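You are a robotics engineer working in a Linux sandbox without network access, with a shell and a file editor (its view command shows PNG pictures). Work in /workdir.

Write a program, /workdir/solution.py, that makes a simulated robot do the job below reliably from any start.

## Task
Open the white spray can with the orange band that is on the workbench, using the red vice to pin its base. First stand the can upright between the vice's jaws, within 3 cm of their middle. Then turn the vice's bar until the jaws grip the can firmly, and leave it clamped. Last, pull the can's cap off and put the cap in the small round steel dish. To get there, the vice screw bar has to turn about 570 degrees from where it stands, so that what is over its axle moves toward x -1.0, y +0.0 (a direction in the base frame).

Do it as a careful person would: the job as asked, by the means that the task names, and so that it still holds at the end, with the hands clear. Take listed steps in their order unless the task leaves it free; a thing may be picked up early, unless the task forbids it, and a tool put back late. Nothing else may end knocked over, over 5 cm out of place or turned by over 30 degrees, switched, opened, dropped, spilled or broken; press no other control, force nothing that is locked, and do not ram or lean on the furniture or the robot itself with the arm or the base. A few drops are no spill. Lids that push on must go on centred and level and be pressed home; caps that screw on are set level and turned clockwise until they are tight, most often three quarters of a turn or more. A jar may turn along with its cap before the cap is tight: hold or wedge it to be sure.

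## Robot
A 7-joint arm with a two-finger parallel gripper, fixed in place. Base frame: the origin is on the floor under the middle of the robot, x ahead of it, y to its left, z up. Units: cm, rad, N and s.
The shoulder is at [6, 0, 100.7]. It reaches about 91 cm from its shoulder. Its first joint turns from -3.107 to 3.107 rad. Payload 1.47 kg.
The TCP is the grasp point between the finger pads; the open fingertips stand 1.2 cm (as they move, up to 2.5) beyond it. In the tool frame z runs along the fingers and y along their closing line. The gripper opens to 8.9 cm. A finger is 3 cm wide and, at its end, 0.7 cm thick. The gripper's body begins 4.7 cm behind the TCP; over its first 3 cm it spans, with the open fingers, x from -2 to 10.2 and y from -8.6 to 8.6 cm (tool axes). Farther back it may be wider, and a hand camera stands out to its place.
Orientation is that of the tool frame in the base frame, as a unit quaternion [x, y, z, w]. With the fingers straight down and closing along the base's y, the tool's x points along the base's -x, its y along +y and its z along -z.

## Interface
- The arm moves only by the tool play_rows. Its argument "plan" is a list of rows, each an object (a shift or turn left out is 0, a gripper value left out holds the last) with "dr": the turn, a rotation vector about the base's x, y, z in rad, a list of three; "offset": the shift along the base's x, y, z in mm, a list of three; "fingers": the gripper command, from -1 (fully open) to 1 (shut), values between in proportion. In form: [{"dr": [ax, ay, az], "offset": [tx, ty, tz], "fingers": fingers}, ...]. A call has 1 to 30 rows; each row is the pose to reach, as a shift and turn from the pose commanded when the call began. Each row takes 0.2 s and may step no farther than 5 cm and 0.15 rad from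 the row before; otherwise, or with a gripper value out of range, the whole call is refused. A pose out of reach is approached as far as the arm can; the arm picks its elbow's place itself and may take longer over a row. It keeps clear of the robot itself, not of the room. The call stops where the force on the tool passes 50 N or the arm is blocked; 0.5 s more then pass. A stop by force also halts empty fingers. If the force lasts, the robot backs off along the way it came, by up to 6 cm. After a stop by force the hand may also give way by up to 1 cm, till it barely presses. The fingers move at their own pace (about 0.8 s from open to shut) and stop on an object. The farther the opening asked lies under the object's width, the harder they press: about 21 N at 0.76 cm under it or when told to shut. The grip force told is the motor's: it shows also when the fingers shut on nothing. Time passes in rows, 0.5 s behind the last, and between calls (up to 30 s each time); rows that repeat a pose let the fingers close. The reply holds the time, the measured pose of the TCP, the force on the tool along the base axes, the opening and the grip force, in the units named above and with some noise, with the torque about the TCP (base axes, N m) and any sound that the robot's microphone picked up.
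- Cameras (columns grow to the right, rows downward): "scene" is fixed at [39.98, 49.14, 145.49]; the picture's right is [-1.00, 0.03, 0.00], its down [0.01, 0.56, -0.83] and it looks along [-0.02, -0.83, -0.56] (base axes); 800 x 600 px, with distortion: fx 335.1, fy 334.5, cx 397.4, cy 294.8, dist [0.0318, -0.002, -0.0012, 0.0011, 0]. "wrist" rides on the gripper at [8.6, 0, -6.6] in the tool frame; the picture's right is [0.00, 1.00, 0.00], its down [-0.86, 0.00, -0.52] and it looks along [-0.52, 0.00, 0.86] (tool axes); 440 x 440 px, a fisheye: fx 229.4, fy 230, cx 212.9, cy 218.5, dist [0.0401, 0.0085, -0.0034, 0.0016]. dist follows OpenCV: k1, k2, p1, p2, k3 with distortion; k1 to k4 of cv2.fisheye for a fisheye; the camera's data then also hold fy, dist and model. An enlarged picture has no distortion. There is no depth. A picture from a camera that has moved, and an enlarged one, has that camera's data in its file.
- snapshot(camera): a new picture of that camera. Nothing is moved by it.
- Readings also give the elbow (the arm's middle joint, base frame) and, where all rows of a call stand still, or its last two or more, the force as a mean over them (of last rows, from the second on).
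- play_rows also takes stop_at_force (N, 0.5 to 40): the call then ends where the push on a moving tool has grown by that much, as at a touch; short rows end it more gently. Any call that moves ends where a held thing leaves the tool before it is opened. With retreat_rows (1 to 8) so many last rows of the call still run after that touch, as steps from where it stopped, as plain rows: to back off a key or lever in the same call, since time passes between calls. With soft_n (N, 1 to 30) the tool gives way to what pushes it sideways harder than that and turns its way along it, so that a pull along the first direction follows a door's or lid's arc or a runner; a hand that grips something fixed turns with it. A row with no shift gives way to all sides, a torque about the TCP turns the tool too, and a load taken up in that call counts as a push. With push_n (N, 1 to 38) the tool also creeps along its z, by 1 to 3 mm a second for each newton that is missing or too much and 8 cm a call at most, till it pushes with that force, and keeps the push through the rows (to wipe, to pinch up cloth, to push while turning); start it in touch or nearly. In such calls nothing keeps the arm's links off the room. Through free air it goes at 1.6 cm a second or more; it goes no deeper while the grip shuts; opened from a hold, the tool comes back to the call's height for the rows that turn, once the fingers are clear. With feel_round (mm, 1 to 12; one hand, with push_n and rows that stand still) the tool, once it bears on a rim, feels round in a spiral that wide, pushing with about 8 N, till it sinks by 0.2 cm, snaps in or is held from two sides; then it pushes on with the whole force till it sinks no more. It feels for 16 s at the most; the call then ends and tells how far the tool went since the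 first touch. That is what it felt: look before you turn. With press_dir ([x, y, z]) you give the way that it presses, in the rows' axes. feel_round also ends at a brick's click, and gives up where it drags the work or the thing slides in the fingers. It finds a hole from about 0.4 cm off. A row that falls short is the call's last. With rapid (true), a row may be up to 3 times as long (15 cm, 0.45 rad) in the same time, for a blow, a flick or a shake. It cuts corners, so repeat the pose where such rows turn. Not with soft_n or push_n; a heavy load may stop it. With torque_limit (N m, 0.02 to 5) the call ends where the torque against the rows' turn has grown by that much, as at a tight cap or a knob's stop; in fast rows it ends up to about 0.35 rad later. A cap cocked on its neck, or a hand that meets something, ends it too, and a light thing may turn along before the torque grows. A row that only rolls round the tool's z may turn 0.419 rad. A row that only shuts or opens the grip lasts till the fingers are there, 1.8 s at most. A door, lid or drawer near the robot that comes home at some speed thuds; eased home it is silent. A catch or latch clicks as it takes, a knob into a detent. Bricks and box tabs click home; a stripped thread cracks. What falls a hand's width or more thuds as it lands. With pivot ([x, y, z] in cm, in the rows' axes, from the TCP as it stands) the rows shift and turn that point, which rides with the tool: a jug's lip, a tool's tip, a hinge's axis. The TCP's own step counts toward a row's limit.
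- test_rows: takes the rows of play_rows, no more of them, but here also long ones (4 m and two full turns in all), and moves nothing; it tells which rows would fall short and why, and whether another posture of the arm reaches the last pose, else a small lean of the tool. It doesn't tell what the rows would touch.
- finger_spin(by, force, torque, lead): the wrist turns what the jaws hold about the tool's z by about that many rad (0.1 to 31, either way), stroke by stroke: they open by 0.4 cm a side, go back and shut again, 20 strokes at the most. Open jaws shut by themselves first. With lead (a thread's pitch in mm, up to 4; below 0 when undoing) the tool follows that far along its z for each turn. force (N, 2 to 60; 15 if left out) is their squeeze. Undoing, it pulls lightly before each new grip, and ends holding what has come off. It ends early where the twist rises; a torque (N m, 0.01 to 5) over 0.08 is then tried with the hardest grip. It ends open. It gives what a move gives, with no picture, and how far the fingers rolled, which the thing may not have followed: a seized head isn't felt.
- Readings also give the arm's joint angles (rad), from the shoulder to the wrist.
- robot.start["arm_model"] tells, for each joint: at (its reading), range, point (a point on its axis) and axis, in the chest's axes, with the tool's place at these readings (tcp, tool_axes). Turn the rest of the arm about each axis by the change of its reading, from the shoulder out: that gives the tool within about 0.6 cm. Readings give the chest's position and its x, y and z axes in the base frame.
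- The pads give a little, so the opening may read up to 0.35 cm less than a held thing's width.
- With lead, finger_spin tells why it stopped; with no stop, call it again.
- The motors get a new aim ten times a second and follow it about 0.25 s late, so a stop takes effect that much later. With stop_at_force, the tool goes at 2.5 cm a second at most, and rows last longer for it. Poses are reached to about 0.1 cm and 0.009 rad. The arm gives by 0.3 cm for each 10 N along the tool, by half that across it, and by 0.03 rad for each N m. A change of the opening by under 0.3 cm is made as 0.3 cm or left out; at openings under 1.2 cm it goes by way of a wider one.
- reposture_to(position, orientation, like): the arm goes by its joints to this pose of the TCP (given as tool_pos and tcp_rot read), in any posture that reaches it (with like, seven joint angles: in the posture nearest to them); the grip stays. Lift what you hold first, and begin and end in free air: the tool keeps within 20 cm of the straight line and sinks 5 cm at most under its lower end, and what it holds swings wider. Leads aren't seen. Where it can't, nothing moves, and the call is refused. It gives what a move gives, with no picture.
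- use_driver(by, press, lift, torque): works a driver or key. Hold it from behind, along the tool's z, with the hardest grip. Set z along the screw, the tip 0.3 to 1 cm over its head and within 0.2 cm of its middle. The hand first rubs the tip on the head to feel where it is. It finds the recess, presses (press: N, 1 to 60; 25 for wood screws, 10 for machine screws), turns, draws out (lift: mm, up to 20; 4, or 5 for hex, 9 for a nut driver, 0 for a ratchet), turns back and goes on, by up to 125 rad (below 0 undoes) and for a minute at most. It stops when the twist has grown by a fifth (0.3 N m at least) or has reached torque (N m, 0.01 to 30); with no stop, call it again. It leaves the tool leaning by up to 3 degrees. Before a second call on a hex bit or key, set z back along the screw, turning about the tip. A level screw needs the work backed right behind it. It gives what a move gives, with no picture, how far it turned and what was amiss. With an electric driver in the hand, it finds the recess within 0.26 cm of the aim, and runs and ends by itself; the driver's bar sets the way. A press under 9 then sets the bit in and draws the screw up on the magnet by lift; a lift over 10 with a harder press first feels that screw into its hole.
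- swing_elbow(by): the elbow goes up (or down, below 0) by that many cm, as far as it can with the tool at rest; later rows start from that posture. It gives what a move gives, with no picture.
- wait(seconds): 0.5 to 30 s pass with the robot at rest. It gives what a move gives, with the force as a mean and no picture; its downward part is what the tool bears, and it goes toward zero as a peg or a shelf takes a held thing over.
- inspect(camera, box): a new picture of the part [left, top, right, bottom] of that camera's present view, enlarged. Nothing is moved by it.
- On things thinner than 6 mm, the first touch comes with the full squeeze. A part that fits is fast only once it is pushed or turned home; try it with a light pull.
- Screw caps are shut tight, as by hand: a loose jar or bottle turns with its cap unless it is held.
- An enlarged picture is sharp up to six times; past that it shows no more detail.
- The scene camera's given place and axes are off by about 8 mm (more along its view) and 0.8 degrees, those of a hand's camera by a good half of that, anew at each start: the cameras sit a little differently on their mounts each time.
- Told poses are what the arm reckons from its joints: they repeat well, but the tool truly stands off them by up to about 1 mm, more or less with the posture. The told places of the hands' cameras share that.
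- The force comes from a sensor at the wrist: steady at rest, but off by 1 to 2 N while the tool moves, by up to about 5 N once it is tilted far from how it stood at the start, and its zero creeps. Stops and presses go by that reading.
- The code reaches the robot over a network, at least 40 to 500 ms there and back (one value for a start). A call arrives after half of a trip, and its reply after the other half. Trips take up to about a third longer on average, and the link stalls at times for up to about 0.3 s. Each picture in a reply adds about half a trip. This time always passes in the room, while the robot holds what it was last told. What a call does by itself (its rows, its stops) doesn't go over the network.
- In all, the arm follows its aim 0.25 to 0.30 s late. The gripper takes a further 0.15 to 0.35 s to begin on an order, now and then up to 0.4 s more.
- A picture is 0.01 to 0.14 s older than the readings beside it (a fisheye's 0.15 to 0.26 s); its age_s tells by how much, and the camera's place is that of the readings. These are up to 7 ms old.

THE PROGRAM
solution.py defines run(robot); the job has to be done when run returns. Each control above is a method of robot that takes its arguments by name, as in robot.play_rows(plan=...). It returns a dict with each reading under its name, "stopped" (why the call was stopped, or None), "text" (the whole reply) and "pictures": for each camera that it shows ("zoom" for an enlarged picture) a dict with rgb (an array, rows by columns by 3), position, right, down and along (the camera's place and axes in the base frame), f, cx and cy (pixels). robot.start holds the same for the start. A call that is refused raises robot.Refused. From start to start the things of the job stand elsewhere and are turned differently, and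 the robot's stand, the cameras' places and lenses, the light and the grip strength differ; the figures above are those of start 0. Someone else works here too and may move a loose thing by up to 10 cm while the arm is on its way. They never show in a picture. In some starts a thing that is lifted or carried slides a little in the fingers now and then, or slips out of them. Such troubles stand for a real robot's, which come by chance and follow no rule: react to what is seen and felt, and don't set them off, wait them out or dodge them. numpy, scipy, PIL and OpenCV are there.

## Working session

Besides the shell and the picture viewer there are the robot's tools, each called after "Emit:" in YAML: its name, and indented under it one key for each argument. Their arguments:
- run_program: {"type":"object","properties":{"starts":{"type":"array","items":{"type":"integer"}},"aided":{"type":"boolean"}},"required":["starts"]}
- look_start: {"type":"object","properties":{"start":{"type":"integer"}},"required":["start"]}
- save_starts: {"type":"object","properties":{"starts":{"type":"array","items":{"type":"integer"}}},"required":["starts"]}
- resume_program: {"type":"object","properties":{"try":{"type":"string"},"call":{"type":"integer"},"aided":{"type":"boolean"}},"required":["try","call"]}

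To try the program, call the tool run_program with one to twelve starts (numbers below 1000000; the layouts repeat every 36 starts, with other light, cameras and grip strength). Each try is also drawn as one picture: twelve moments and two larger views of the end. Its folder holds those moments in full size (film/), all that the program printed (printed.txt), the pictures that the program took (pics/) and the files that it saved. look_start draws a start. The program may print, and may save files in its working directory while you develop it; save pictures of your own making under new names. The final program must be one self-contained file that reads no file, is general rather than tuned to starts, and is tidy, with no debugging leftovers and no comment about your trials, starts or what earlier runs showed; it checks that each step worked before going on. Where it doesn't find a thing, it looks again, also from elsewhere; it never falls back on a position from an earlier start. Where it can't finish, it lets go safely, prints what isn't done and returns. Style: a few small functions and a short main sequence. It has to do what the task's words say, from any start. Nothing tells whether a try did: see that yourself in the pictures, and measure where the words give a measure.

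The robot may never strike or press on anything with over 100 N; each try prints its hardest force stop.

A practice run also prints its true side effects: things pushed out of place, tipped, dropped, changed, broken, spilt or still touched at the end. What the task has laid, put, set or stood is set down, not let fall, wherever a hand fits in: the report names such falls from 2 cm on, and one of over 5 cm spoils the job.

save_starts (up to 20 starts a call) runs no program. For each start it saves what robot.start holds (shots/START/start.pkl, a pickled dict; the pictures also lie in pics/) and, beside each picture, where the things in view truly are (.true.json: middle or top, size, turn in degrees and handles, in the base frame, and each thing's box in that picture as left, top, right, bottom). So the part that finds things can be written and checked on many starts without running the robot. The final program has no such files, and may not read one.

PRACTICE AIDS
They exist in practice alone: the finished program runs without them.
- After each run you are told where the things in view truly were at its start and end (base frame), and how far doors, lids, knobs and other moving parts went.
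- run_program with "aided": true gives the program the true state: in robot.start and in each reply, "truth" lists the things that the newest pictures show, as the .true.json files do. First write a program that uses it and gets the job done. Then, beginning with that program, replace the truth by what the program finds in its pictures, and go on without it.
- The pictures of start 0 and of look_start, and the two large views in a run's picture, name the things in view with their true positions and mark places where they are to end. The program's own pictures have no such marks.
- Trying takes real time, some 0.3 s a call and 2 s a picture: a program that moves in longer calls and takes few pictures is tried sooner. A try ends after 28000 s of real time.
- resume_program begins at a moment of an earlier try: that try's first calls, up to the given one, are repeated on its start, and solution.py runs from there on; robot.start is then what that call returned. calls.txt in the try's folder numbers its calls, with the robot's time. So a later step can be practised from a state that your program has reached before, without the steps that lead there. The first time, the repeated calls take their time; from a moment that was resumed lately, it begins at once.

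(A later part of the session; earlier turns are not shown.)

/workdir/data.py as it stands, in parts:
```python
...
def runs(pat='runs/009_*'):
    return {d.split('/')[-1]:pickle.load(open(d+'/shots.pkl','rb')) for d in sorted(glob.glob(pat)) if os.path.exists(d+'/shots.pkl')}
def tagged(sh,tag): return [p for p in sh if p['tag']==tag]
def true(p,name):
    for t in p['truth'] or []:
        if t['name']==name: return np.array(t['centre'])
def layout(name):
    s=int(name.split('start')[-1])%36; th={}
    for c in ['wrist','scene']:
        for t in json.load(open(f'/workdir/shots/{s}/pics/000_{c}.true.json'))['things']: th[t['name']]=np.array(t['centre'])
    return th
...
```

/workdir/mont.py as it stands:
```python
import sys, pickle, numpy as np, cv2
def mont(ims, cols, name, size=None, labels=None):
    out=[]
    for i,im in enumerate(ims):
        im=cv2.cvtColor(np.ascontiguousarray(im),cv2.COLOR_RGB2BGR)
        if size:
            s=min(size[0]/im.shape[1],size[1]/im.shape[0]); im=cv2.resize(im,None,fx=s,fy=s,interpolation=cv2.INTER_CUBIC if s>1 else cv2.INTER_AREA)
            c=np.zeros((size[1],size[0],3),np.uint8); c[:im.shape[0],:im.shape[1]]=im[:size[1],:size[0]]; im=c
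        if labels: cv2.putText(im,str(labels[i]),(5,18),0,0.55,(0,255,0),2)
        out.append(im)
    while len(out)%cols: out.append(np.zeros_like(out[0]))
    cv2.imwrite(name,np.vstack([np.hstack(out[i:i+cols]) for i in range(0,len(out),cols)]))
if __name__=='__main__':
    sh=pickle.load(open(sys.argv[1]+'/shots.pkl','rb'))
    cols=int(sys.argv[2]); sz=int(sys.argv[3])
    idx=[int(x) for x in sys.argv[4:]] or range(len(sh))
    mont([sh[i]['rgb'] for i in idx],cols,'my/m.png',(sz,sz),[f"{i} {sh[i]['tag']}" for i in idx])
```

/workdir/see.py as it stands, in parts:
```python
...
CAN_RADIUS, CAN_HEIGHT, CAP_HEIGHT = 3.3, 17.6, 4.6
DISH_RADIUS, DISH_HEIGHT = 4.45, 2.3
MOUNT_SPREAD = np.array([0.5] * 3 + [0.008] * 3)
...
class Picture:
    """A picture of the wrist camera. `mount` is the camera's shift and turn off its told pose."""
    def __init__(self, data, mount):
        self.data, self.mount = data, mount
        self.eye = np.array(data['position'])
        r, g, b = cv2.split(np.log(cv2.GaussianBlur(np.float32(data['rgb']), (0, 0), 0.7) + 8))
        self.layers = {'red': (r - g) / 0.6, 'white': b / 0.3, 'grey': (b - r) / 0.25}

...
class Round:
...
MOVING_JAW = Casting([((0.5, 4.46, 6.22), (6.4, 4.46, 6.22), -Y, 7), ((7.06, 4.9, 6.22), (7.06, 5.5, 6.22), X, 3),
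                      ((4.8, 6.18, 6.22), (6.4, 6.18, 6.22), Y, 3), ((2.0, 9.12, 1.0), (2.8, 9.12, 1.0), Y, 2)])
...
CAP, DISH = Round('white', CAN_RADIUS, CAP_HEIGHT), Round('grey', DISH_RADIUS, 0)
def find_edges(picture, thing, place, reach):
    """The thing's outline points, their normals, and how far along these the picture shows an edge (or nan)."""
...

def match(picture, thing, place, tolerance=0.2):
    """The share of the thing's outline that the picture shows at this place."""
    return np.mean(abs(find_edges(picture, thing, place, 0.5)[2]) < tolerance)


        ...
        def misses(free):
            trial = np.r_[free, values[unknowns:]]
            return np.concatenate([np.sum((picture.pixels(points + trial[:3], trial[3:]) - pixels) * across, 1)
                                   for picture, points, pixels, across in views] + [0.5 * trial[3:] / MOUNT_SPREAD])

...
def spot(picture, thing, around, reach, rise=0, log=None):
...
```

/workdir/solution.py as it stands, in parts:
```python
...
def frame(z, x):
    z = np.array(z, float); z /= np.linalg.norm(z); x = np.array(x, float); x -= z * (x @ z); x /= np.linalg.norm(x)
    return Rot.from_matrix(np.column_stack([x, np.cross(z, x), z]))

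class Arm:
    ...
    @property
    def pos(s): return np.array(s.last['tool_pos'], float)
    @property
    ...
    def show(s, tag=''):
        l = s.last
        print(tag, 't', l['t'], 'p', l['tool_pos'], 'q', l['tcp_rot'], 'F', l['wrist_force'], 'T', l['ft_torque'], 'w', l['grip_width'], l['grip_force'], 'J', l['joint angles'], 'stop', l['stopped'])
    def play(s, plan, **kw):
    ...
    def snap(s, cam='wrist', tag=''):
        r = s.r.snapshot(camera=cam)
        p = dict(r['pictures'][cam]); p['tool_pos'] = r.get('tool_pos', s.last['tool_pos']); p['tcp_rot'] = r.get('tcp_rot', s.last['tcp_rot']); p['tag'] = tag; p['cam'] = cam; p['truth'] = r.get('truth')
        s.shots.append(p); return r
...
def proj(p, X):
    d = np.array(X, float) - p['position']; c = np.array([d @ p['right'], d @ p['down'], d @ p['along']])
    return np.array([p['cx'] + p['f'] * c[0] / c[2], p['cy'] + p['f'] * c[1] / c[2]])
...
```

View /workdir/my/m.png

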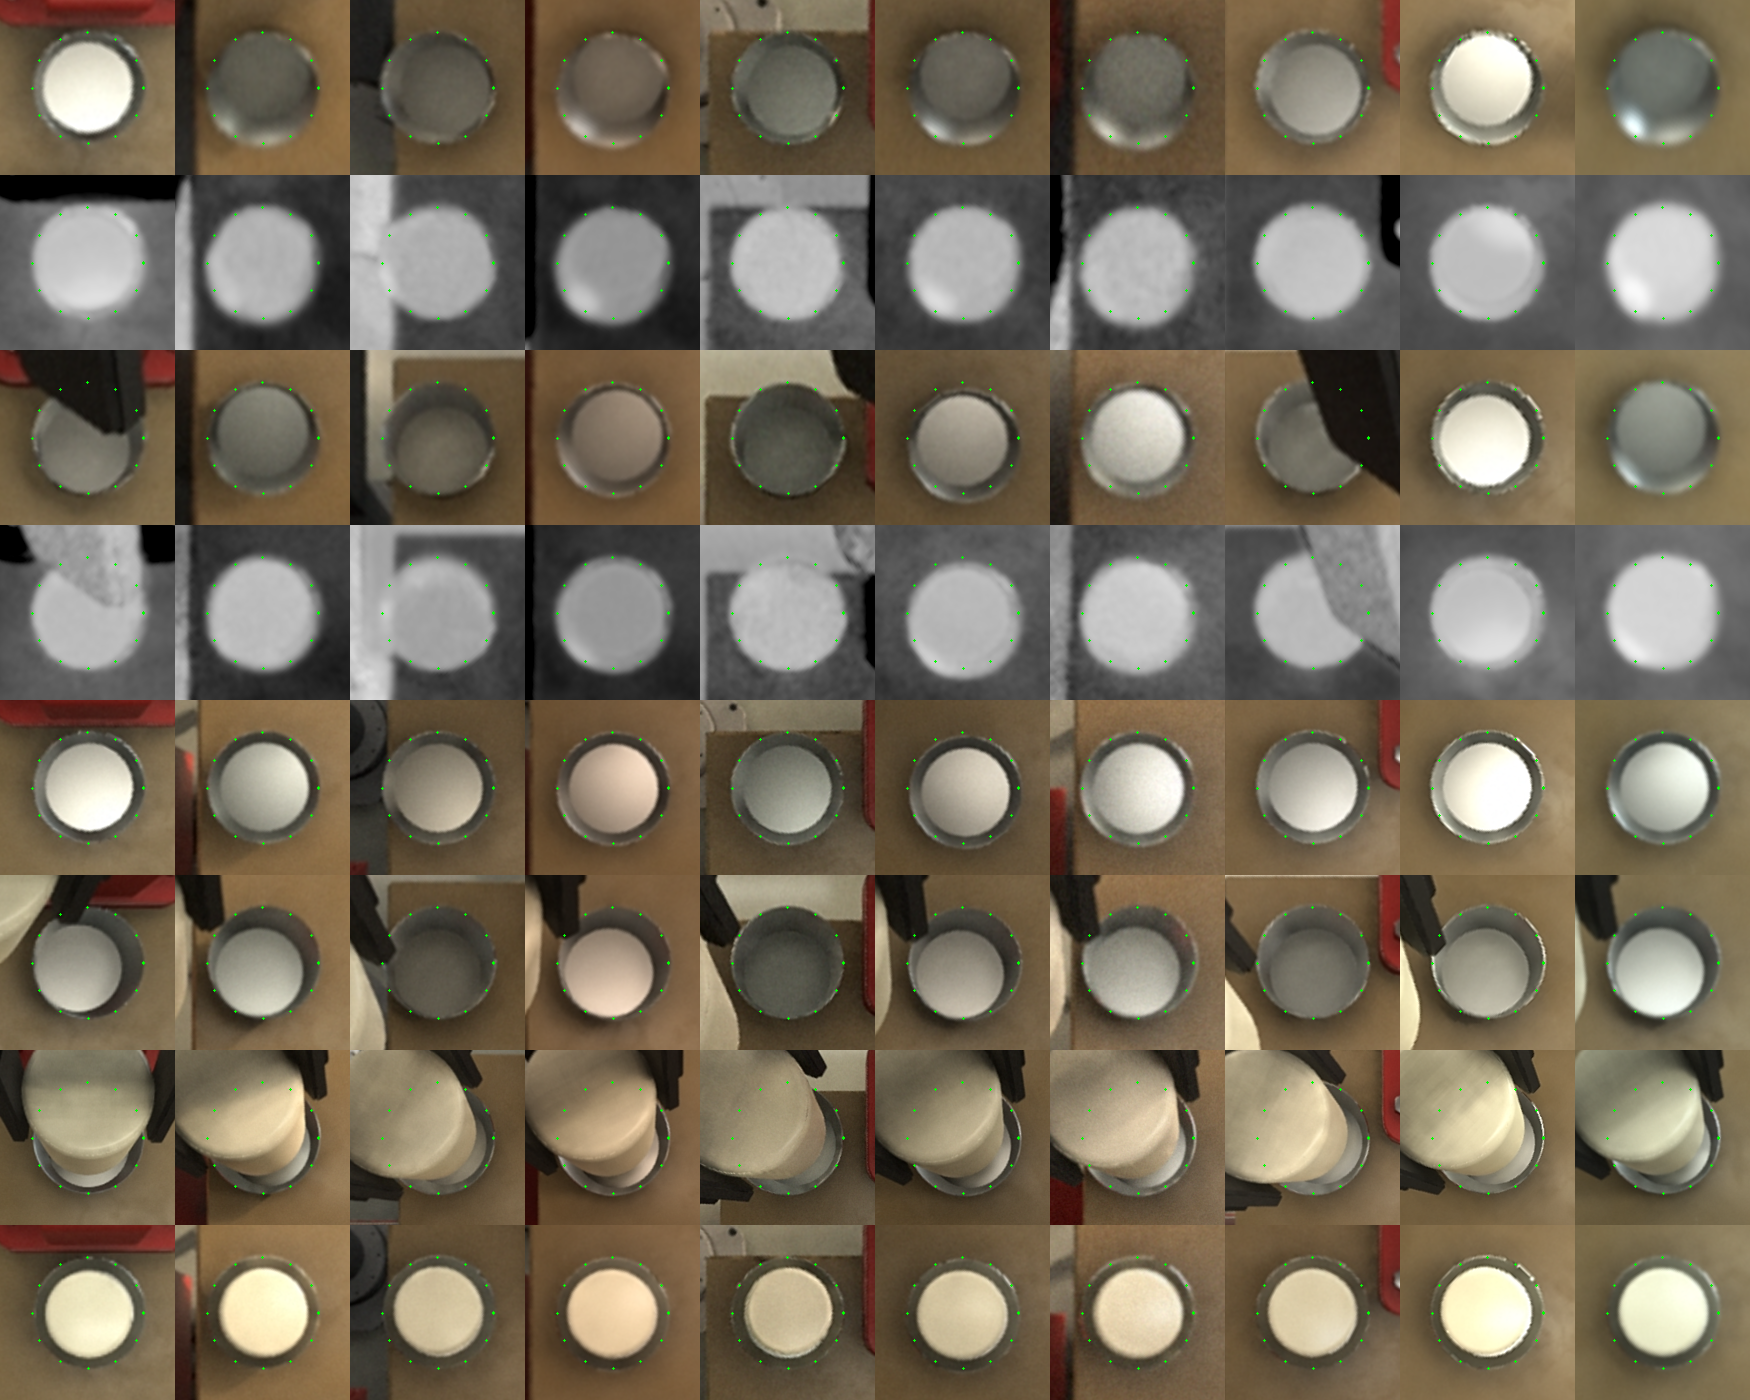

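```bash
cd /workdir && python3 - <<'EOF'
s=open('see.py').read()
s=s.replace("""        r, g, b = cv2.split(np.log(cv2.GaussianBlur(np.float32(data['rgb']), (0, 0), 0.7) + 8))
        self.layers = {'red': (r - g) / 0.6, 'white': b / 0.3, 'grey': (b - r) / 0.25}""",
"""        r, g, b = cv2.split(cv2.GaussianBlur(np.float32(data['rgb']), (0, 0), 0.7) + 8)
        self.layers = {'red': (r - g) / 50, 'white': np.log(b) / 0.3, 'grey': np.log(b / r) / 0.2}""")
s=s.replace("def match(picture, thing, place, tolerance=0.2):","def match(picture, thing, place):")
s=s.replace("    return np.mean(abs(find_edges(picture, thing, place, 0.5)[2]) < tolerance)","    tolerance = 0.1 + 0.005 * np.linalg.norm(place - picture.eye)\n    return np.mean(abs(find_edges(picture, thing, place, 2 * tolerance)[2]) < tolerance)")
s=s.replace("DISH_RADIUS, DISH_HEIGHT = 4.45","DISH_RADIUS, DISH_HEIGHT = 4.5")
open('see.py','w').write(s)
EOF
python3 t1.py | cut -c1-200
cat > t3.py <<'EOF'
from see import *
from data import runs,tagged,true,layout
import time,sys,pickle
np.set_printoptions(precision=2,suppress=True,linewidth=250)
R=runs('runs/009_*'); M=pickle.load(open('my/M.pkl','rb'))
def ev(tag,thing,reach,rise,where=None):
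    E=[];S=[];F=[]
    for k,sh in R.items():
        p=tagged(sh,tag)[0]; P=Picture(p,M[k][1]); L=layout(k); dz=M[k][0][2]-94.2
        if where: t=where(k,L)
        elif thing is DISH: t=np.r_[L['sample dish'][:2],90.3]
        else: t=true(p,'lid')+[0,0,2.3]
        f=spot(P,thing,t+[0.3,-0.2,dz+(1.2 if rise else 0)],reach,rise)
        a=[x for x in f if np.linalg.norm(x[1]-t)<1.5]; b=[x for x in f if np.linalg.norm(x[1]-t)>=1.5]
        a=max(a,key=lambda x:x[0]) if a else (0,t); b=max(b,key=lambda x:x[0]) if b else (0,t)
        E.append(a[1]-t);S.append(a[0]);F.append(b[0])
    print(f'{tag:9s}',thing.colour,rise,'err',np.min(E,0),np.max(E,0),'score',np.sort(S)[[0,1,5,9]],'false',np.sort(F)[-2:])
for tag in ('dish1','dish2','dish top','beside','done'): ev(tag,DISH,30,0)
ev('hover',DISH,1,0)
for tag in ('survey1','survey2','over can','near can','stood','cap top','done','dish1'):
    ev(tag,CAP,12,0); ev(tag,CAP,12,3)
for tag in ('dish top','dish1','dish2'): ev(tag,CAP,3,0,lambda k,L:np.r_[L['sample dish'][:2],93])
ev('stood',MOVING_JAW,2,0,lambda k,L:M[k][0]); ev('cap top',MOVING_JAW,2,0,lambda k,L:M[k][0])
print([round(match(Picture(tagged(sh,'hover')[0],M[k][1]),DISH,np.r_[layout(k)['sample dish'][:2],90.3]),2) for k,sh in R.items()])
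EOF
python3 t3.py
```

```text
_start0 [ 0.03 -0.8  -0.1 ] 0.88 F 0.00 | 1.5 [-0.06 -0.15  0.1 ] [0.86 0.99 1.   1.   0.81] [-0.12  0.08  0.1 ] 1.00 F 0.44 | [-0.15 -0.1   0.1 ] 0.83 F 0.58 |
start19 [-0.04  0.57  0.08] 0.83 F 0.00 | 1.5 [0.03 0.06 0.06] [0.85 1.   1.   1.   0.81] [-0.08  0.12  0.06] 1.00 F 0.58 | [-0.1   0.24  0.06] 0.90 F 0.58 |
_start3 [ 0.21 -0.1   0.69] 0.94 F 0.00 | 1.5 [-0.03 -0.15  0.01] [0.94 1.   1.   1.   0.81] [-0.1  -0.01  0.01] 1.00 F 0.54 | [-0.06 -0.09  0.01] 1.00 F 0.60 |
start30 [-0.04  0.01  0.11] 0.93 F 0.00 | 1.5 [ 0.1  -0.09  0.08] [0.93 1.   0.99 1.   0.76] [0.   0.   0.08] 1.00 F 0.52 | [-0.02 -0.1   0.08] 1.00 F 0.60 |
start37 [ 0.62 -0.06  0.18] 0.81 F 0.36 | 1.6 [0.05 0.06 0.03] [0.81 1.   1.   1.   0.89] [0.06 0.25 0.03] 0.79 F 0.56 | [0.05 0.37 0.03] 0.77 F 0.52 |
start38 [-0.18  0.25  0.4 ] 0.92 F 0.00 | 1.7 [ 0.03  0.05 -0.2 ] [0.92 1.   0.99 1.   0.81] [ 0.01  0.17 -0.2 ] 0.98 F 0.54 | [-0.08  0.   -0.2 ] 0.96 F 0.62 |
start40 [ 0.34  0.11 -0.06] 0.81 F 0.36 | 1.5 [-0.02  0.07  0.02] [0.82 0.99 1.   1.   0.89] [0.07 0.3  0.02] 0.85 F 0.48 | [ 0.12 -0.    0.02] 0.73 F 0.50 |
start41 [ 0.26  0.03 -0.45] 0.83 F 0.36 | 1.7 [ 0.03 -0.04  0.11] [0.83 1.   1.   1.   0.93] [-0.04  0.12  0.11] 0.85 F 0.52 | [0.1  0.   0.11] 0.96 F 0.56 |
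start43 [0.09 0.65 0.83] 0.86 F 0.00 | 1.7 [ 0.03 -0.04  0.03] [0.86 1.   0.99 0.99 0.79] [-0.15  0.11  0.03] 0.77 F 0.56 | [-0.03 -0.09  0.03] 0.96 F 0.54 |
start44 [-0.09  0.02  0.72] 0.81 F 0.00 | 1.7 [ 0.09 -0.03  0.16] [0.81 1.   1.   0.99 0.81] [0.03 0.1  0.16] 1.00 F 0.56 | [0.14 0.11 0.16] 1.00 F 0.60 |
start46 [ 0.44 -0.05  0.26] 0.94 F 0.00 | 1.6 [0.08 0.02 0.18] [0.94 1.   0.97 0.96 0.78] [0.03 0.13 0.18] 1.00 F 0.58 | [ 0.03 -0.01  0.18] 1.00 F 0.60 |
start47 [-0.6  -0.15 -0.43] 0.93 F 0.00 | 1.6 [-0.02  0.02  0.  ] [0.93 1.   1.   1.   0.79] [-0.07  0.16  0.  ] 1.00 F 0.56 | [-0.05  0.04  0.  ] 1.00 F 0.73 |
start48 [0.04 0.   0.26] 0.86 F 0.00 | 1.7 [-0.09  0.06 -0.03] [0.85 1.   1.   1.   0.81] [-0.1   0.21 -0.03] 1.00 F 0.56 | [-0.12  0.06 -0.03] 0.94 F 0.79 |
start53 [-0.21 -0.36 -0.06] 0.85 F 0.00 | 1.7 [0.04 0.06 0.07] [0.85 1.   1.   1.   0.83] [0.01 0.2  0.07] 1.00 F 0.58 | [0.01 0.2  0.07] 0.96 F 0.58 |
dish1     grey 0 err [-0.17 -0.11 -0.2 ] [0.13 0.28 0.18] score [0.77 0.81 0.96 1.  ] false [0.38 0.48]
dish2     grey 0 err [-0.18 -0.56 -0.2 ] [0.13 0.09 0.18] score [0.69 0.73 0.88 0.98] false [0.4 0.5]
dish top  grey 0 err [-0.09 -0.33 -0.2 ] [0.2  0.1  0.18] score [0.81 0.88 1.   1.  ] false [0.4 0.4]
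beside    grey 0 err [-0.06 -0.24 -0.2 ] [0.1  0.01 0.18] score [0.75 0.85 0.94 1.  ] false [0.35 0.38]
done      grey 0 err [-0.06 -0.16 -0.2 ] [0.22 0.14 0.18] score [0.46 0.56 0.92 1.  ] false [0.42 0.42]
hover     grey 0 err [-0.03 -0.16 -0.2 ] [0.2  0.07 0.18] score [0.5  0.5  0.54 0.58] false [0 0]
survey1   white 0 err [-0.15  0.1  -0.2 ] [0.07 0.3  0.18] score [0.77 0.79 1.   1.  ] false [0.48 0.52]
survey1   white 3 err [ 0.1  -0.42 -1.24] [ 0.38 -0.13 -0.57] score [0.96 0.98 1.   1.  ] false [0.79 0.83]
survey2   white 0 err [-0.35 -0.35 -0.2 ] [ 0.02 -0.01  0.18] score [0.79 0.83 0.94 0.98] false [0.42 0.44]
survey2   white 3 err [ 0.23 -0.13 -1.24] [ 0.58  0.34 -0.83] score [0.92 0.92 0.94 0.98] false [0.5  0.79]
over can  white 0 err [-0.06 -0.47 -0.2 ] [0.22 0.17 0.18] score [0.56 0.56 0.6  0.71] false [0.4  0.48]
over can  white 3 err [-0.07 -0.32 -0.94] [ 0.14  0.12 -0.58] score [1. 1. 1. 1.] false [0.58 0.67]
near can  white 0 err [-0.06 -0.31 -0.2 ] [0.17 0.07 0.18] score [0.48 0.52 0.56 0.6 ] false [0.33 0.4 ]
near can  white 3 err [-0.11 -0.04 -0.85] [ 0.14  0.16 -0.51] score [0.98 0.98 1.   1.  ] false [0.52 0.65]
stood     white 0 err [-0.18 -0.14 -0.2 ] [0.25 0.1  0.18] score [0.6  0.62 0.71 0.9 ] false [0.31 0.33]
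stood     white 3 err [-0.07 -0.08 -0.87] [ 0.16  0.15 -0.36] score [0.88 0.94 0.96 0.98] false [0.54 0.6 ]
cap top   white 0 err [-0.16 -0.12 -0.2 ] [0.33 0.15 0.18] score [0.65 0.65 0.69 0.85] false [0.38 0.4 ]
cap top   white 3 err [-0.08 -0.02 -0.86] [ 0.17  0.16 -0.37] score [0.92 0.94 0.98 0.98] false [0.56 0.6 ]
done      white 0 err [-0.05 -0.29 -0.2 ] [0.22 0.11 0.18] score [1. 1. 1. 1.] false [0.38 0.46]
done      white 3 err [-0.07 -0.27 -0.81] [ 0.2   0.11 -0.23] score [1. 1. 1. 1.] false [0.69 0.71]
dish1     white 0 err [-0.25 -0.36 -0.2 ] [0.25 0.   0.18] score [0.54 0.81 0.83 0.98] false [0.48 0.48]
dish1     white 3 err [ 0.05  0.19 -1.06] [ 0.39  0.69 -0.64] score [0.88 0.94 0.98 1.  ] false [0.52 0.54]
dish top  white 0 err [-0.15 -0.36 -0.2 ] [0.16 0.09 0.18] score [0.67 0.75 0.92 1.  ] false [0.27 0.29]
dish1     white 0 err [-0.46 -0.89 -0.2 ] [0.57 1.29 0.18] score [0.52 0.58 0.69 1.  ] false [0.33 0.35]
dish2     white 0 err [-0.63 -0.65 -0.2 ] [0.46 0.58 0.18] score [0.33 0.42 0.58 0.92] false [0.31 0.44]
stood     red 0 err [-0.04 -0.06 -0.2 ] [0.07 0.11 0.18] score [0.83 0.9  0.93 1.  ] false [0. 0.]
cap top   red 0 err [-0.01 -0.96 -0.2 ] [ 0.06 -0.84  0.18] score [0.77 0.8  0.83 0.83] false [0. 0.]
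[np.float64(0.5), np.float64(0.58), np.float64(0.52), np.float64(0.54), np.float64(0.5), np.float64(0.23), np.float64(0.5), np.float64(0.54), np.float64(0.56), np.float64(0.52)]
```

```bash
cd /workdir && cat > main.py <<'EOF'
"""Stand the spray can in the vice, clamp it, pull its cap off and put the cap in the steel dish.

Lengths are in cm and angles in rad, in the base frame. Things are found by fitting their outlines to
pictures of the wrist camera. The place of a round thing is the middle of its top. The place of the vice
is the middle of its open gap, on the slide on which the can is to stand; its screw runs along y.
"""
from contextlib import suppress
from dataclasses import dataclass

import cv2
import numpy as np
from scipy.ndimage import gaussian_filter1d, map_coordinates
from scipy.optimize import least_squares
from scipy.spatial.transform import Rotation

X, Y, Z = np.eye(3)

# The robot
SHOULDER = np.array([6, 0, 100.7])
CAMERA, CAMERA_VIEW = np.array([8.6, 0, -6.6]), np.array([-0.52, 0, 0.86])  # in the tool frame
MOUNT_SPREAD = np.array([0.5] * 3 + [0.008] * 3)  # how far the camera is apt to sit off its told pose
GRIPPER_CORNERS = [(x, side * y, z) for side in (-1, 0, 1) for x, y, z in (
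    (-1.5, 5.2, 2), (1.5, 5.2, 2), (0, 8, -2), (-2, 8.6, -4.7), (10.2, 3, -4.7), (-5, 5, -12), (-5, 5, -18))]
WRIST_END = 2.85

# The things
CAN_HEIGHT, CAP_HEIGHT, DISH_HEIGHT, DISH_FLOOR = 17.6, 4.6, 2.3, 0.4
SLIDE_HEIGHT = 6.2  # over the bench
HUB = np.array([0, 11.1, -1.6])  # the middle of the bar, from the place of the vice
SCREW_LEAD = 0.6 / (2 * np.pi)
VICE_BOXES = [((-8.5, -15.8, -7), (8.5, 0, -4.5)), ((-4, -15.2, -7), (4, 0, 0.5)),
              ((-7.1, -9, -7), (7.1, 9, 6.3)), ((-3.3, -3.6, 0), (3.3, 3.6, CAN_HEIGHT))]

# The way of working
CAN_TILT, CAN_GRIP = 0.54, 3.0  # the hand's lean, and how far under the top the fingers take hold
CAP_TILT, CAP_GRIP = 0.35, 0.4
HEAVY = 1.3  # N: more than the cap weighs, less than the can
TIGHT = 2.5  # N m on the bar
TRIES = 8


class Setback(Exception):
    """A step did not work out."""


def require(condition, trouble):
    if not condition:
        raise Setback(trouble)


def unit(vectors):
    return vectors / (np.linalg.norm(vectors, axis=-1, keepdims=True) + 1e-9)


def level(angle):
    return np.stack([np.cos(angle), np.sin(angle), np.zeros_like(angle)], -1)


def bearing(place):
    return np.arctan2(place[1] - SHOULDER[1], place[0] - SHOULDER[0])


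def hand(heading, tilt):
    """The tool's orientation with the camera toward `heading` and the fingers leaning that way from straight down."""
    return Rotation.from_euler('ZYX', [heading, -tilt, np.pi])


# ------------------------------------------------------------------------------------------------ seeing

class Picture:
    """A picture of the wrist camera; `mount` is the camera's shift and turn off its told pose."""

    def __init__(self, data, mount):
        self.data, self.mount, self.eye = data, mount, np.array(data['position'])
        r, g, b = cv2.split(cv2.GaussianBlur(np.float32(data['rgb']), (0, 0), 0.7) + 8)
        self.layers = {'red': (r - g) / 50, 'white': np.log(b) / 0.3, 'grey': np.log(b / r) / 0.2}

    def pixels(self, points, mount):
        data = self.data
        seen = (points - self.eye) @ np.transpose([data['right'], data['down'], data['along']]) - mount[:3]
        seen -= np.cross(mount[3:], seen)
        angle = np.arctan2(np.hypot(seen[..., :1], seen[..., 1:2]), seen[..., 2:])
        angle *= np.polyval([*data['dist'][::-1], 1], angle ** 2)
        return unit(seen[..., :2]) * angle * [data['f'], data['fy']] + [data['cx'], data['cy']]

    def sample(self, colour, points):
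        """How much of a colour shows at these points, on a scale on which a clear edge is a step of 1."""
        pixels = self.pixels(points, self.mount)
        return map_coordinates(self.layers[colour], [pixels[..., 1], pixels[..., 0]], order=1, cval=np.nan)

    def contrast(self, colour, points, outward):
        step = self.sample(colour, points - outward) - self.sample(colour, points + outward)
        return np.clip(np.nan_to_num(step), 0, 1)


@dataclass
class Casting:
    """A red, mirror-symmetric part. Each edge of one half is: start, end, way out of the red, number of points."""
    name: str
    edges: list
    colour = 'red'

    def outline(self, places, eye):
        points = np.vstack([np.linspace(start, end, count) for start, end, _, count in self.edges])
        normals = np.vstack([[outward] * count for _, _, outward, count in self.edges])
        points, normals = (np.vstack([half, half * [-1, 1, 1]]) for half in (points, normals))
        return places[..., None, :] + points, normals


@dataclass
class Round:
    """An upright cylinder. Its two rims, and its orange band if it has one, lie so far under its top."""
    name: str
    colour: str
    radius: float
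    rims: tuple
    band: float = 0

    def outline(self, places, eye):
        normals = level(np.linspace(0, 2 * np.pi, 48, endpoint=False))
        depth = np.where((eye - places) @ normals.T < self.radius, *self.rims)
        return places[..., None, :] + self.radius * normals - depth[..., None] * Z, normals

    def shows_band(self, picture, top):
        view = picture.eye - top
        side = top + self.radius * level(np.arctan2(view[1], view[0]) + np.linspace(-0.6, 0.6, 9))
        red = picture.sample('red', side[:, None] - np.outer([0, self.band - 0.5, self.band, self.band + 0.5], Z))
        return np.median(red[:, 1:].max(1) - red[:, 0]) > 0.4


MOVING_JAW = Casting('moving jaw', [
    ((0.5, 4.46, 6.22), (6.4, 4.46, 6.22), -Y, 7), ((7.06, 4.9, 6.22), (7.06, 5.5, 6.22), X, 3),
    ((4.8, 6.18, 6.22), (6.4, 6.18, 6.22), Y, 3), ((2.0, 9.12, 1.0), (2.8, 9.12, 1.0), Y, 2)])
VICE = Casting('vice', MOVING_JAW.edges + [
    ((0.5, -4.46, 6.22), (6.4, -4.46, 6.22), Y, 7), ((7.06, -5.5, 6.22), (7.06, -4.9, 6.22), X, 3),
    ((6.0, -6.18, 6.22), (6.4, -6.18, 6.22), -Y, 2), ((0.5, -15.15, 0.3), (3.0, -15.15, 0.3), -Y, 3),
    ((8.47, -13.3, -5.0), (8.47, -10.5, -5.0), X, 4), ((5.0, -15.73, -5.0), (6.0, -15.73, -5.0), -Y, 2)])
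CAN = Round('can', 'white', 3.3, (0.7, 4.7), band=5.4)
CAP = Round('cap', 'white', 3.3, (0.7, 4.7))
DISH = Round('dish', 'grey', 4.5, (0, 0))


def find_edges(picture, thing, place, reach):
    """The outline's points and normals, and how far along each normal the picture shows an edge (nan for none)."""
    points, normals = thing.outline(place, picture.eye)
    shifts = np.arange(-reach, reach, 0.02)
    profiles = picture.sample(thing.colour, points[:, None] + shifts[:, None] * normals[:, None])
    shift = shifts[np.nan_to_num(gaussian_filter1d(profiles, 3, order=1, mode='nearest')).argmin(1)]
    clear = picture.contrast(thing.colour, points + shift[:, None] * normals, 0.35 * normals) > 0.5
    return points, normals, np.where(clear, shift, np.nan)


def match(picture, thing, place):
    """The share of the thing's outline that the picture shows at this place."""
    tolerance = 0.1 + 0.005 * np.linalg.norm(place - picture.eye)
    return np.mean(abs(find_edges(picture, thing, place, 2 * tolerance)[2]) < tolerance)


def edge_misses(picture, thing, place, reach):
    """A function of place and mount: by how many pixels the outline misses the edges seen near this place."""
    points, normals, shifts = find_edges(picture, thing, place, reach)
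    points, normals, shifts = (part[np.isfinite(shifts)] for part in (points, normals, shifts))
    edge = points + shifts[:, None] * normals
    pixels = picture.pixels(edge, picture.mount)
    across = unit(picture.pixels(edge + 0.1 * np.cross(normals, Z), picture.mount) - pixels)[:, ::-1] * [1, -1]
    return lambda trial, mount: np.sum((picture.pixels(points - place + trial, mount) - pixels) * across, 1)


def fit(pictures, thing, place, unknowns, reaches=(0.8, 0.5, 0.4)):
    """Lay the outline on the edges by varying the first `unknowns` of x, y, z and the six numbers of the mount."""
    for reach in reaches:
        values = np.r_[place, pictures[0].mount]
        views = [edge_misses(picture, thing, place, reach) for picture in pictures]

        def residuals(free):
            trial, mount = np.split(np.r_[free, values[unknowns:]], [3])
            return np.concatenate([misses(trial, mount) for misses in views] + [0.5 * mount / MOUNT_SPREAD])

        values[:unknowns] = least_squares(residuals, values[:unknowns], loss='cauchy', f_scale=2 * reach,
                                          x_scale=np.r_[1, 1, 1, MOUNT_SPREAD][:unknowns]).x
        place = values[:3]
        for picture in pictures:
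            picture.mount = values[3:]
    return place


def spot(pictures, thing, around, reach, rise=0, least=0.6):
    """The places, best first, at which the pictures show the thing, up to `reach` aside and `rise` up or down."""
    span = np.arange(-reach, reach + 0.1, 0.5)
    heights = np.linspace(-rise, rise, 2 * int(np.ceil(rise / 2)) + 1)
    grid = around + np.stack(np.meshgrid(span, span, heights), -1).reshape(-1, 3)
    scores = np.zeros(len(grid))
    for picture in pictures:
        for first in range(0, len(grid), 1000):
            points, normals = thing.outline(grid[first:first + 1000], picture.eye)
            scores[first:first + 1000] += picture.contrast(thing.colour, points[:, ::2], 0.6 * normals[::2]).mean(1)
    found = []
    while scores.max() > 0.7 * least * len(pictures) and len(found) < 6:
        place = grid[scores.argmax()]
        scores[np.linalg.norm(grid - place, axis=1) < 3] = 0
        place = fit(pictures, thing, place, 3 if rise else 2)
        found.append((min(match(picture, thing, place) for picture in pictures), place))
    return [place for share, place in sorted(found, key=lambda pair: -pair[0]) if share >= least]


# ------------------------------------------------------------------------------------------------ moving

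class Arm:
    """The robot, its latest readings, and what the program has learnt about it."""

    def __init__(self, robot):
        self.robot, self.state = robot, robot.start
        self.mount = np.zeros(6)
        self.clear_height = SHOULDER[2] + 25
        self.taken_at = None

    @property
    def position(self):
        return np.array(self.state['tool_pos'], float)

    @property
    def rotation(self):
        return Rotation.from_quat(self.state['tcp_rot'])

    @property
    def wrist(self):
        return self.state['joint angles'][6]

    @property
    def holding(self):
        return self.state['grip_width'] > 4 and self.state['grip_force'] > 8

    def glide(self, shift, turn, count, **stops):
        """Shift and turn the tool in `count` even rows. Return whether one of the given stops ended that."""
        count = max(1, int(np.ceil(count)))
        for done in range(0, count, 30):
            plan = [{'offset': (10 * shift * row / count).tolist(), 'dr': (turn * row / count).tolist()}
                    for row in range(1, min(30, count - done) + 1)]
            self.state = self.robot.play_rows(plan=plan, **stops)
            if self.state['stopped']:
                require(stops and 'left the tool' not in self.state['stopped'], self.state['stopped'])
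                return True
        return False

    def move(self, position, rotation=None, step=3.0, **stops):
        """Go straight to a pose, gently with a load. Return whether one of the given stops ended that."""
        held, shift = self.holding, position - self.position
        turn = np.zeros(3) if rotation is None else (rotation * self.rotation.inv()).as_rotvec()
        step = min(step, 1.5) if held else step
        stopped = self.glide(shift, turn, max(np.linalg.norm(shift) / step, np.linalg.norm(turn) / 0.12), **stops)
        require(self.holding or not held, 'the held thing left the tool')
        require(stopped or np.linalg.norm(position - self.position) < 1, 'a pose is out of reach')
        return stopped

    def roll(self, angle, step, lead=0.0, **stops):
        """Turn about the tool's z, advancing by `lead` for each radian."""
        turn = self.rotation.apply(Z) * angle
        return self.glide(lead * turn, turn, abs(angle) / step, **stops)

    def fingers(self, command):
        self.state = self.robot.play_rows(plan=[{'fingers': command}])

    def rest(self, seconds):
        self.state = self.robot.wait(seconds=seconds)
        return self.state

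    def unfold(self):
        """Take an easy posture over the bench, with the elbow up and the wrist in the middle of its range."""
        self.state = self.robot.reposture_to(
            position=(SHOULDER + 39 * level(-0.55) + 25 * Z).tolist(),
            orientation=hand(-0.55, CAP_TILT).as_quat().tolist(), like=[-0.55, -0.5, 0, 1.85, 0, 1.5, 0])

    def above(self, place):
        """The reachable point nearest to a place at the height at which the hand and its load pass over everything."""
        radius = np.clip(np.linalg.norm((place - SHOULDER)[:2]), 24, 62)
        return np.r_[SHOULDER[:2], self.clear_height] + radius * level(bearing(place))

    def look(self):
        return Picture(self.robot.snapshot(camera='wrist')['pictures']['wrist'], self.mount)

    def look_down(self, place, aside=0):
        rotation = hand(bearing(place), CAP_TILT)
        self.move(self.above(place + rotation.apply(aside * Y - CAMERA)), rotation)
        return self.look()

    def look_at(self, place, distance, rotation):
        self.move(place - rotation.apply(CAMERA + distance * CAMERA_VIEW), rotation)
        return self.look()


def stance(place, tilt, vice):
    """An orientation for the hand at a place: pointing away from the robot, as far as the vice leaves room for it."""
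    def cost(swing):
        corners = place - vice + hand(bearing(place) + swing, tilt).apply(GRIPPER_CORNERS)
        room = min(np.maximum(low - corners, corners - high).max(1).min() for low, high in VICE_BOXES)
        return abs(swing) - 2 * min(room, 1.5)

    return hand(bearing(place) + min(np.linspace(-1.4, 1.4, 15), key=cost), tilt)


def pick(arm, top, rotation, depth):
    """Take hold `depth` under the top of the cap and pull straight up. Return the weight that came along."""
    arm.move(arm.above(top), rotation)
    arm.move(top + 4 * Z)
    tops = spot([arm.look()], CAP, top, 1, rise=0.5)
    require(tops, 'what was to be picked up is no longer there')
    arm.move(tops[0] + 3 * Z)
    unloaded = arm.rest(1)['wrist_force'][2]
    require(not arm.move(tops[0] - depth * Z, stop_at_force=5), 'the fingers met something on the way down')
    arm.taken_at = arm.position, rotation
    arm.fingers(1)
    require(arm.holding and abs(arm.state['grip_width'] - 2 * CAP.radius) < 0.5, 'the fingers missed their hold')
    require(not arm.move(arm.position + 6 * Z, step=0.4, stop_at_force=40), 'what is held does not come free')
    arm.move(arm.above(top))
    return unloaded - arm.rest(1)['wrist_force'][2]


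def lower(arm, position):
    """Lower the load toward a position of the tool. Return whether it came to rest at about that height."""
    return arm.move(position - 1.2 * Z, step=0.3, stop_at_force=3.5) and arm.position[2] < position[2] + 2


def release(arm):
    """Open the fingers a little, draw them off upward, and open them fully."""
    arm.fingers(-0.75)
    arm.move(arm.position + 6 * Z, step=1)
    arm.fingers(-1)
    arm.move(arm.above(arm.position))


def let_go(arm):
    """Put what is held back where it was taken, and get the open hand clear."""
    arm.rest(1)
    if arm.holding:
        position, rotation = arm.taken_at
        if np.linalg.norm((position - arm.position)[:2]) > 1:
            arm.move(arm.above(arm.position))
            arm.move(arm.above(position), rotation)
            arm.move(position + 6 * Z)
        lower(arm, position)
        release(arm)
    else:
        arm.fingers(-1)
        arm.move(arm.above(arm.position))


# ----------------------------------------------------------------------------------------------- finding

def sightings(arm, thing, height, rise):
    """Look down from one spot after another, and yield the places at which the thing seems to be."""
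    for radius in (45, 32, 62):
        for angle in (-0.55, -1.0, -0.1):
            picture = arm.look_down(SHOULDER + radius * level(angle))
            yield from spot([picture], thing, np.r_[picture.eye[:2], height], 35, rise, least=0.55)[:2]


def look_from_both_sides(arm, place):
    return [arm.look_down(place, aside) for aside in (-12, 12)]


def find(arm, thing, height, rise=0):
    """Search for a round thing whose top is at this height, and make sure of it from close by."""
    for guess in sightings(arm, thing, height, rise):
        pictures = look_from_both_sides(arm, guess)
        for top in spot(pictures, thing, guess, 3, rise):
            if not thing.band or any(thing.shows_band(picture, top) for picture in pictures):
                return top
    raise Setback(f'the {thing.name} is not to be seen')


def find_vice(arm):
    """Search for the vice. Views of it from all round give its place and how the camera sits on its mount."""
    arm.unfold()
    for guess in sightings(arm, VICE, SHOULDER[2] - 8, 8):
        pictures = [arm.look_at(guess + 5 * Z, 24, hand(heading, tilt))
                    for heading, tilt in ((-1.4, 0.54), (0, 0.54), (1.4, 0.54), (0, -0.05))]
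        vice = fit(pictures, VICE, guess, 9, reaches=(2, 1, 0.5, 0.4))
        if np.mean([match(picture, VICE, vice) for picture in pictures]) > 0.75:
            arm.mount, arm.clear_height = pictures[0].mount, vice[2] + CAN_HEIGHT + 7.5
            arm.move(arm.above(arm.position))
            return vice
    raise Setback('the vice is not to be seen')


def check_vice(arm, vice):
    """Make sure that the can stands upright in the middle of the jaws. Return how far these have closed."""
    pictures = [arm.look_down(vice)]
    tops = spot(pictures, CAN, vice + CAN_HEIGHT * Z, 2, rise=0.5)
    require(tops and np.all(abs(tops[0] - vice - CAN_HEIGHT * Z) < [2, 1.2, 1.5]), 'the can does not stand in the vice')
    jaws = spot(pictures, MOVING_JAW, vice, 2, least=0.4)
    require(jaws, 'the moving jaw is not to be seen')
    return vice[1] - jaws[0][1]


# ----------------------------------------------------------------------------------------------- the job

def stand_can(arm, vice):
    """Stand the can between the jaws."""
    top = find(arm, CAN, vice[2] + CAN_HEIGHT - SLIDE_HEIGHT / 2, rise=SLIDE_HEIGHT / 2)
    require(pick(arm, top, stance(top, CAN_TILT, vice), CAN_GRIP) > HEAVY, 'the can did not come along')
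    for aside in (0, 0.35, -0.35):
        seated = vice + aside * Y + (CAN_HEIGHT - CAN_GRIP) * Z
        arm.move(arm.above(seated), hand(0, CAN_TILT))
        if lower(arm, seated):
            break
    else:
        raise Setback('the can does not go between the jaws')
    release(arm)
    check_vice(arm, vice)


def fork_bar(arm, hub):
    """Wind the wrist back by half a turn and slide the open fingers over the bar, one on each side of the hub."""
    for angle in (-np.pi, np.pi / 2):
        arm.move(hub + 4.5 * Y)
        arm.roll(angle, 0.4)
        if not arm.move(hub + 0.3 * Y, stop_at_force=5):
            return
    raise Setback('the fingers do not get round the bar')


def drive_bar(arm):
    """Turn the bar as far as the wrist goes, in small steps once it resists. Return whether it is tight."""
    idle, resists = arm.state['ft_torque'][1], False
    while arm.wrist < WRIST_END - 0.05:
        if not resists:
            resists = arm.roll(WRIST_END - arm.wrist, 0.08, SCREW_LEAD, torque_limit=0.6)
        elif arm.state['ft_torque'][1] - idle > TIGHT and arm.rest(3)['ft_torque'][1] - idle > 0.9 * TIGHT:
            return True
        else:
            arm.roll(0.035, 0.02)
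    return False


def tighten(arm, hub):
    for stroke in range(5):
        fork_bar(arm, hub - stroke * np.pi * SCREW_LEAD * Y)
        tight = drive_bar(arm)
        arm.roll(-1.1, 0.2)  # off the bar, into the middle of the fork's free play
        if tight:
            return
    raise Setback('the bar does not get tight')


def clamp_can(arm, vice):
    """Turn the bar until the jaws grip the can."""
    hub = vice + HUB - check_vice(arm, vice) * Y
    before_hub, facing = hub + 14 * Y, hand(-np.pi / 2, np.pi / 2)
    overhead = arm.above(before_hub), hand(-1.0, 0.6)
    arm.move(*overhead)
    arm.move(before_hub, facing)
    wrist = arm.wrist
    try:
        arm.roll(-np.pi / 2, 0.4)
        tighten(arm, hub)
    finally:
        arm.move(before_hub)
        arm.roll(wrist - arm.wrist, 0.4)
        arm.move(*overhead)
        arm.unfold()
    require(check_vice(arm, vice) > 0.5, 'the jaws have not closed on the can')


def carry_to_dish(arm, vice, dish):
    """Hold the cap just over the dish, going after the dish if it has been moved. Return the dish's place."""
    for _ in range(3):
        arm.move(arm.above(dish), stance(dish + (CAP_HEIGHT - DISH_HEIGHT) * Z, CAP_TILT, vice))
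        arm.move(dish + (CAP_HEIGHT + 2.5) * Z)
        seen = spot([arm.look()], DISH, dish, 0.5, least=0.3)
        if seen and np.linalg.norm(seen[0] - dish) < 0.7:
            arm.move(seen[0] + (CAP_HEIGHT + 2) * Z)
            return seen[0]
        arm.move(arm.above(dish))
        dish = find(arm, DISH, dish[2])
    raise Setback('the dish is not under the cap')


def move_cap(arm, vice):
    """Pull the cap off and put it in the dish."""
    bench = vice[2] - SLIDE_HEIGHT
    dish = find(arm, DISH, bench + DISH_HEIGHT)
    on_can = spot([arm.look_down(vice)], CAP, vice + CAN_HEIGHT * Z, 2, rise=0.5)
    top = on_can[0] if on_can else find(arm, CAP, bench + CAP_HEIGHT + 3, rise=3)
    require(pick(arm, top, stance(top, CAP_TILT, vice), CAP_GRIP) < HEAVY, 'the can came along with the cap')
    dish = carry_to_dish(arm, vice, dish)
    top = dish + (DISH_FLOOR + CAP_HEIGHT - DISH_HEIGHT) * Z
    require(lower(arm, top - CAP_GRIP * Z), 'the cap does not come to rest in the dish')
    release(arm)
    pictures = look_from_both_sides(arm, dish)
    require(spot(pictures, CAP, top, 0.5, least=0.5) and spot(pictures, DISH, dish, 0.5, least=0.3),
            'the cap is not in the dish')


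def persist(step, arm, *known):
    """Do a step, beginning it afresh after each setback."""
    for attempt in range(TRIES):
        try:
            if attempt:
                let_go(arm)
            return step(arm, *known)
        except (Setback, arm.robot.Refused) as trouble:
            print(f'{step.__name__}: {trouble}')
    raise Setback(f'gave up after {TRIES} attempts')


def run(robot):
    arm, steps = Arm(robot), [stand_can, clamp_can, move_cap]
    try:
        vice = persist(find_vice, arm)
        while steps:
            persist(steps[0], arm, vice)
            steps.pop(0)
        print('Done: the can is clamped in the vice and its cap is in the dish.')
    except Setback:
        with suppress(Setback, robot.Refused):
            let_go(arm)
        print('Not done:', *(step.__doc__ for step in steps))
EOF
cat > devwrap.py <<'EOF'


# ---- development logging (not part of the final program)
import pickle, sys, time
np.set_printoptions(precision=2, suppress=True, linewidth=200)
_run, _spot, _pick, _look, _glide = run, spot, pick, Arm.look, Arm.glide
LOG, SHOTS = [], []
def _who(): 
    f = sys._getframe(2); n = []
    while f and len(n) < 4:
        if f.f_code.co_name[0] != '<' and f.f_code.co_name not in ('persist', 'run') and f.f_globals is globals(): n.append(f.f_code.co_name)
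        f = f.f_back
    return '<'.join(n)
def spot(pictures, thing, around, reach, rise=0, least=0.6):
    t = time.process_time(); r = _spot(pictures, thing, around, reach, rise, least)
    LOG.append(f'SPOT {_who()} {thing.name} pics {[p.n for p in pictures]} around {around} {reach} {rise} -> ' + '; '.join(f'{x} {np.array([match(p, thing, x) for p in pictures])}' for x in r) + f' cpu {time.process_time() - t:.1f}')
    return r
def pick(*a, **k):
    w = _pick(*a, **k); LOG.append(f'WEIGHT {w:.2f}'); return w
def _l(self):
    p = _look(self); p.n = len(SHOTS); SHOTS.append(dict(p.data, tag=_who().replace('look_down<', '').replace('look_from_both_sides', 'both').replace('look_at<', ''), mount=self.mount, tool_pos=self.position)); return p
def _g(self, *a, **k):
    try: return _glide(self, *a, **k)
    finally:
        l = self.state; LOG.append(f"MOVE {_who()} t {l['t']} p {l['tool_pos']} F {l['wrist_force']} T {l['ft_torque']} w {l['grip_width']} {l['grip_force']} J {l['joint angles']} {l['stopped']}" + ''.join(' ##' + x for x in l['text'].split('\n') if 'sound' in x or 'heard' in x))
Arm.look, Arm.glide = _l, _g
def run(robot):
    try: _run(robot)
    finally:
        open('log.txt', 'w').write('\n'.join(LOG)); pickle.dump(SHOTS, open('shots.pkl', 'wb'))
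EOF
cat main.py devwrap.py > solution.py && python3 -c "import solution"; grep -h "^lift\|^down" runs/009_start48/log.txt | cut -c1-140
```

```text
down t 30.2 p [56.98, -38.02, 102.53] q [0.914, -0.303, 0.255, 0.084] F [-0.1, 0.0, 0.0] T [0.0, 0.0, 0.0] w 8.88 0.0 J [-0.106, 0.211, -0.5
lift t 35.8 p [57.09, -38.01, 117.47] q [0.915, -0.303, 0.254, 0.085] F [0.0, 0.0, -2.1] T [0.0, -0.02, 0.01] w 6.6 23.8 J [-0.126, 0.187, -
```

Emit:
run_program:
  starts: [73,84]

```text
start 73: the program ran to its end; ended at 220 s after 123 calls; force stops 0; side effects: none; picture: runs/010_start73/film.png
truly, at the start (base frame, cm): brake cleaner can middle [47.0, -33.0, 96.1], turned 0.0 degrees; vice jaw middle [47.0, 2.2, 95.0], slid to 7.2 (shut 0.0, open 8.0); vice screw bar middle [47.0, 9.7, 92.6], turned to 4320.0 degrees (shut 0.0, open 200.0); sample dish middle [46.6, -22.1, 89.1], turned -173.0 degrees; lid middle [47.0, -33.0, 103.3], turned 0.0 degrees
truly, at the end (base frame, cm): brake cleaner can middle [47.1, -1.7, 102.3], turned 45.0 degrees; vice jaw middle [47.0, 1.3, 95.0], slid to 6.26 (shut 0.0, open 8.0); vice screw bar middle [47.0, 8.8, 92.6], turned to 3753.9 degrees (shut 0.0, open 200.0); sample dish middle [46.7, -22.2, 89.1], turned -173.0 degrees; lid middle [46.8, -22.4, 90.7], turned -8.0 degrees
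truly, parts that move: vice jaw slides from 0 (shut) to 80 (open) mm: 72 at the start, 62.6 to 72 on the way, 62.6 at the end; vice screw bar turns from 0 (shut) to 200 (open) degrees: 4320 at the start, 3753.9 to 4320 on the way, 3753.9 at the end; keys drawer slides from 0 (shut) to 408 (open) mm: 0 at the start, 0 to 0 on the way, 0 at the end; springs drawer slides from 0 (shut) to 408 (open) mm: 0 at the start, 0 to 0 on the way, 0 at the end; inserts drawer slides from 0 (shut) to 408 (open) mm: 0 at the start, 0 to 0 on the way, 0 at the end
Done: the can is clamped in the vice and its cap is in the dish.

start 84: the program ran to its end; ended at 76 s after 48 calls; force stops 0; side effects: none; picture: runs/010_start84/film.png
truly, at the start (base frame, cm): brake cleaner can middle [57.0, -38.0, 96.1], turned 0.0 degrees; vice jaw middle [57.0, -2.8, 95.0], slid to 7.2 (shut 0.0, open 8.0); vice screw bar middle [57.0, 4.7, 92.6], turned to 4320.0 degrees (shut 0.0, open 200.0); sample dish middle [44.4, -36.0, 89.1], turned 110.0 degrees
truly, at the end (base frame, cm): brake cleaner can middle [57.0, -38.0, 96.1], turned 0.0 degrees; vice jaw middle [57.0, -2.8, 95.0], slid to 7.2 (shut 0.0, open 8.0); vice screw bar middle [57.0, 4.7, 92.6], turned to 4320.0 degrees (shut 0.0, open 200.0); sample dish middle [44.4, -36.0, 89.1], turned 110.0 degrees; lid middle [57.0, -38.0, 103.3], turned 0.0 degrees
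truly, parts that move: vice jaw slides from 0 (shut) to 80 (open) mm: 72 at the start, 72 to 72 on the way, 72 at the end; vice screw bar turns from 0 (shut) to 200 (open) degrees: 4320 at the start, 4320 to 4320 on the way, 4320 at the end
find_vice: a pose is out of reach
find_vice: a pose is out of reach
find_vice: a pose is out of reach
find_vice: a pose is out of reach
find_vice: a pose is out of reach
find_vice: a pose is out of reach
find_vice: a pose is out of reach
find_vice: a pose is out of reach
Not done: Stand the can between the jaws. Turn the bar until the jaws grip the can. Pull the cap off and put it in the dish.
```

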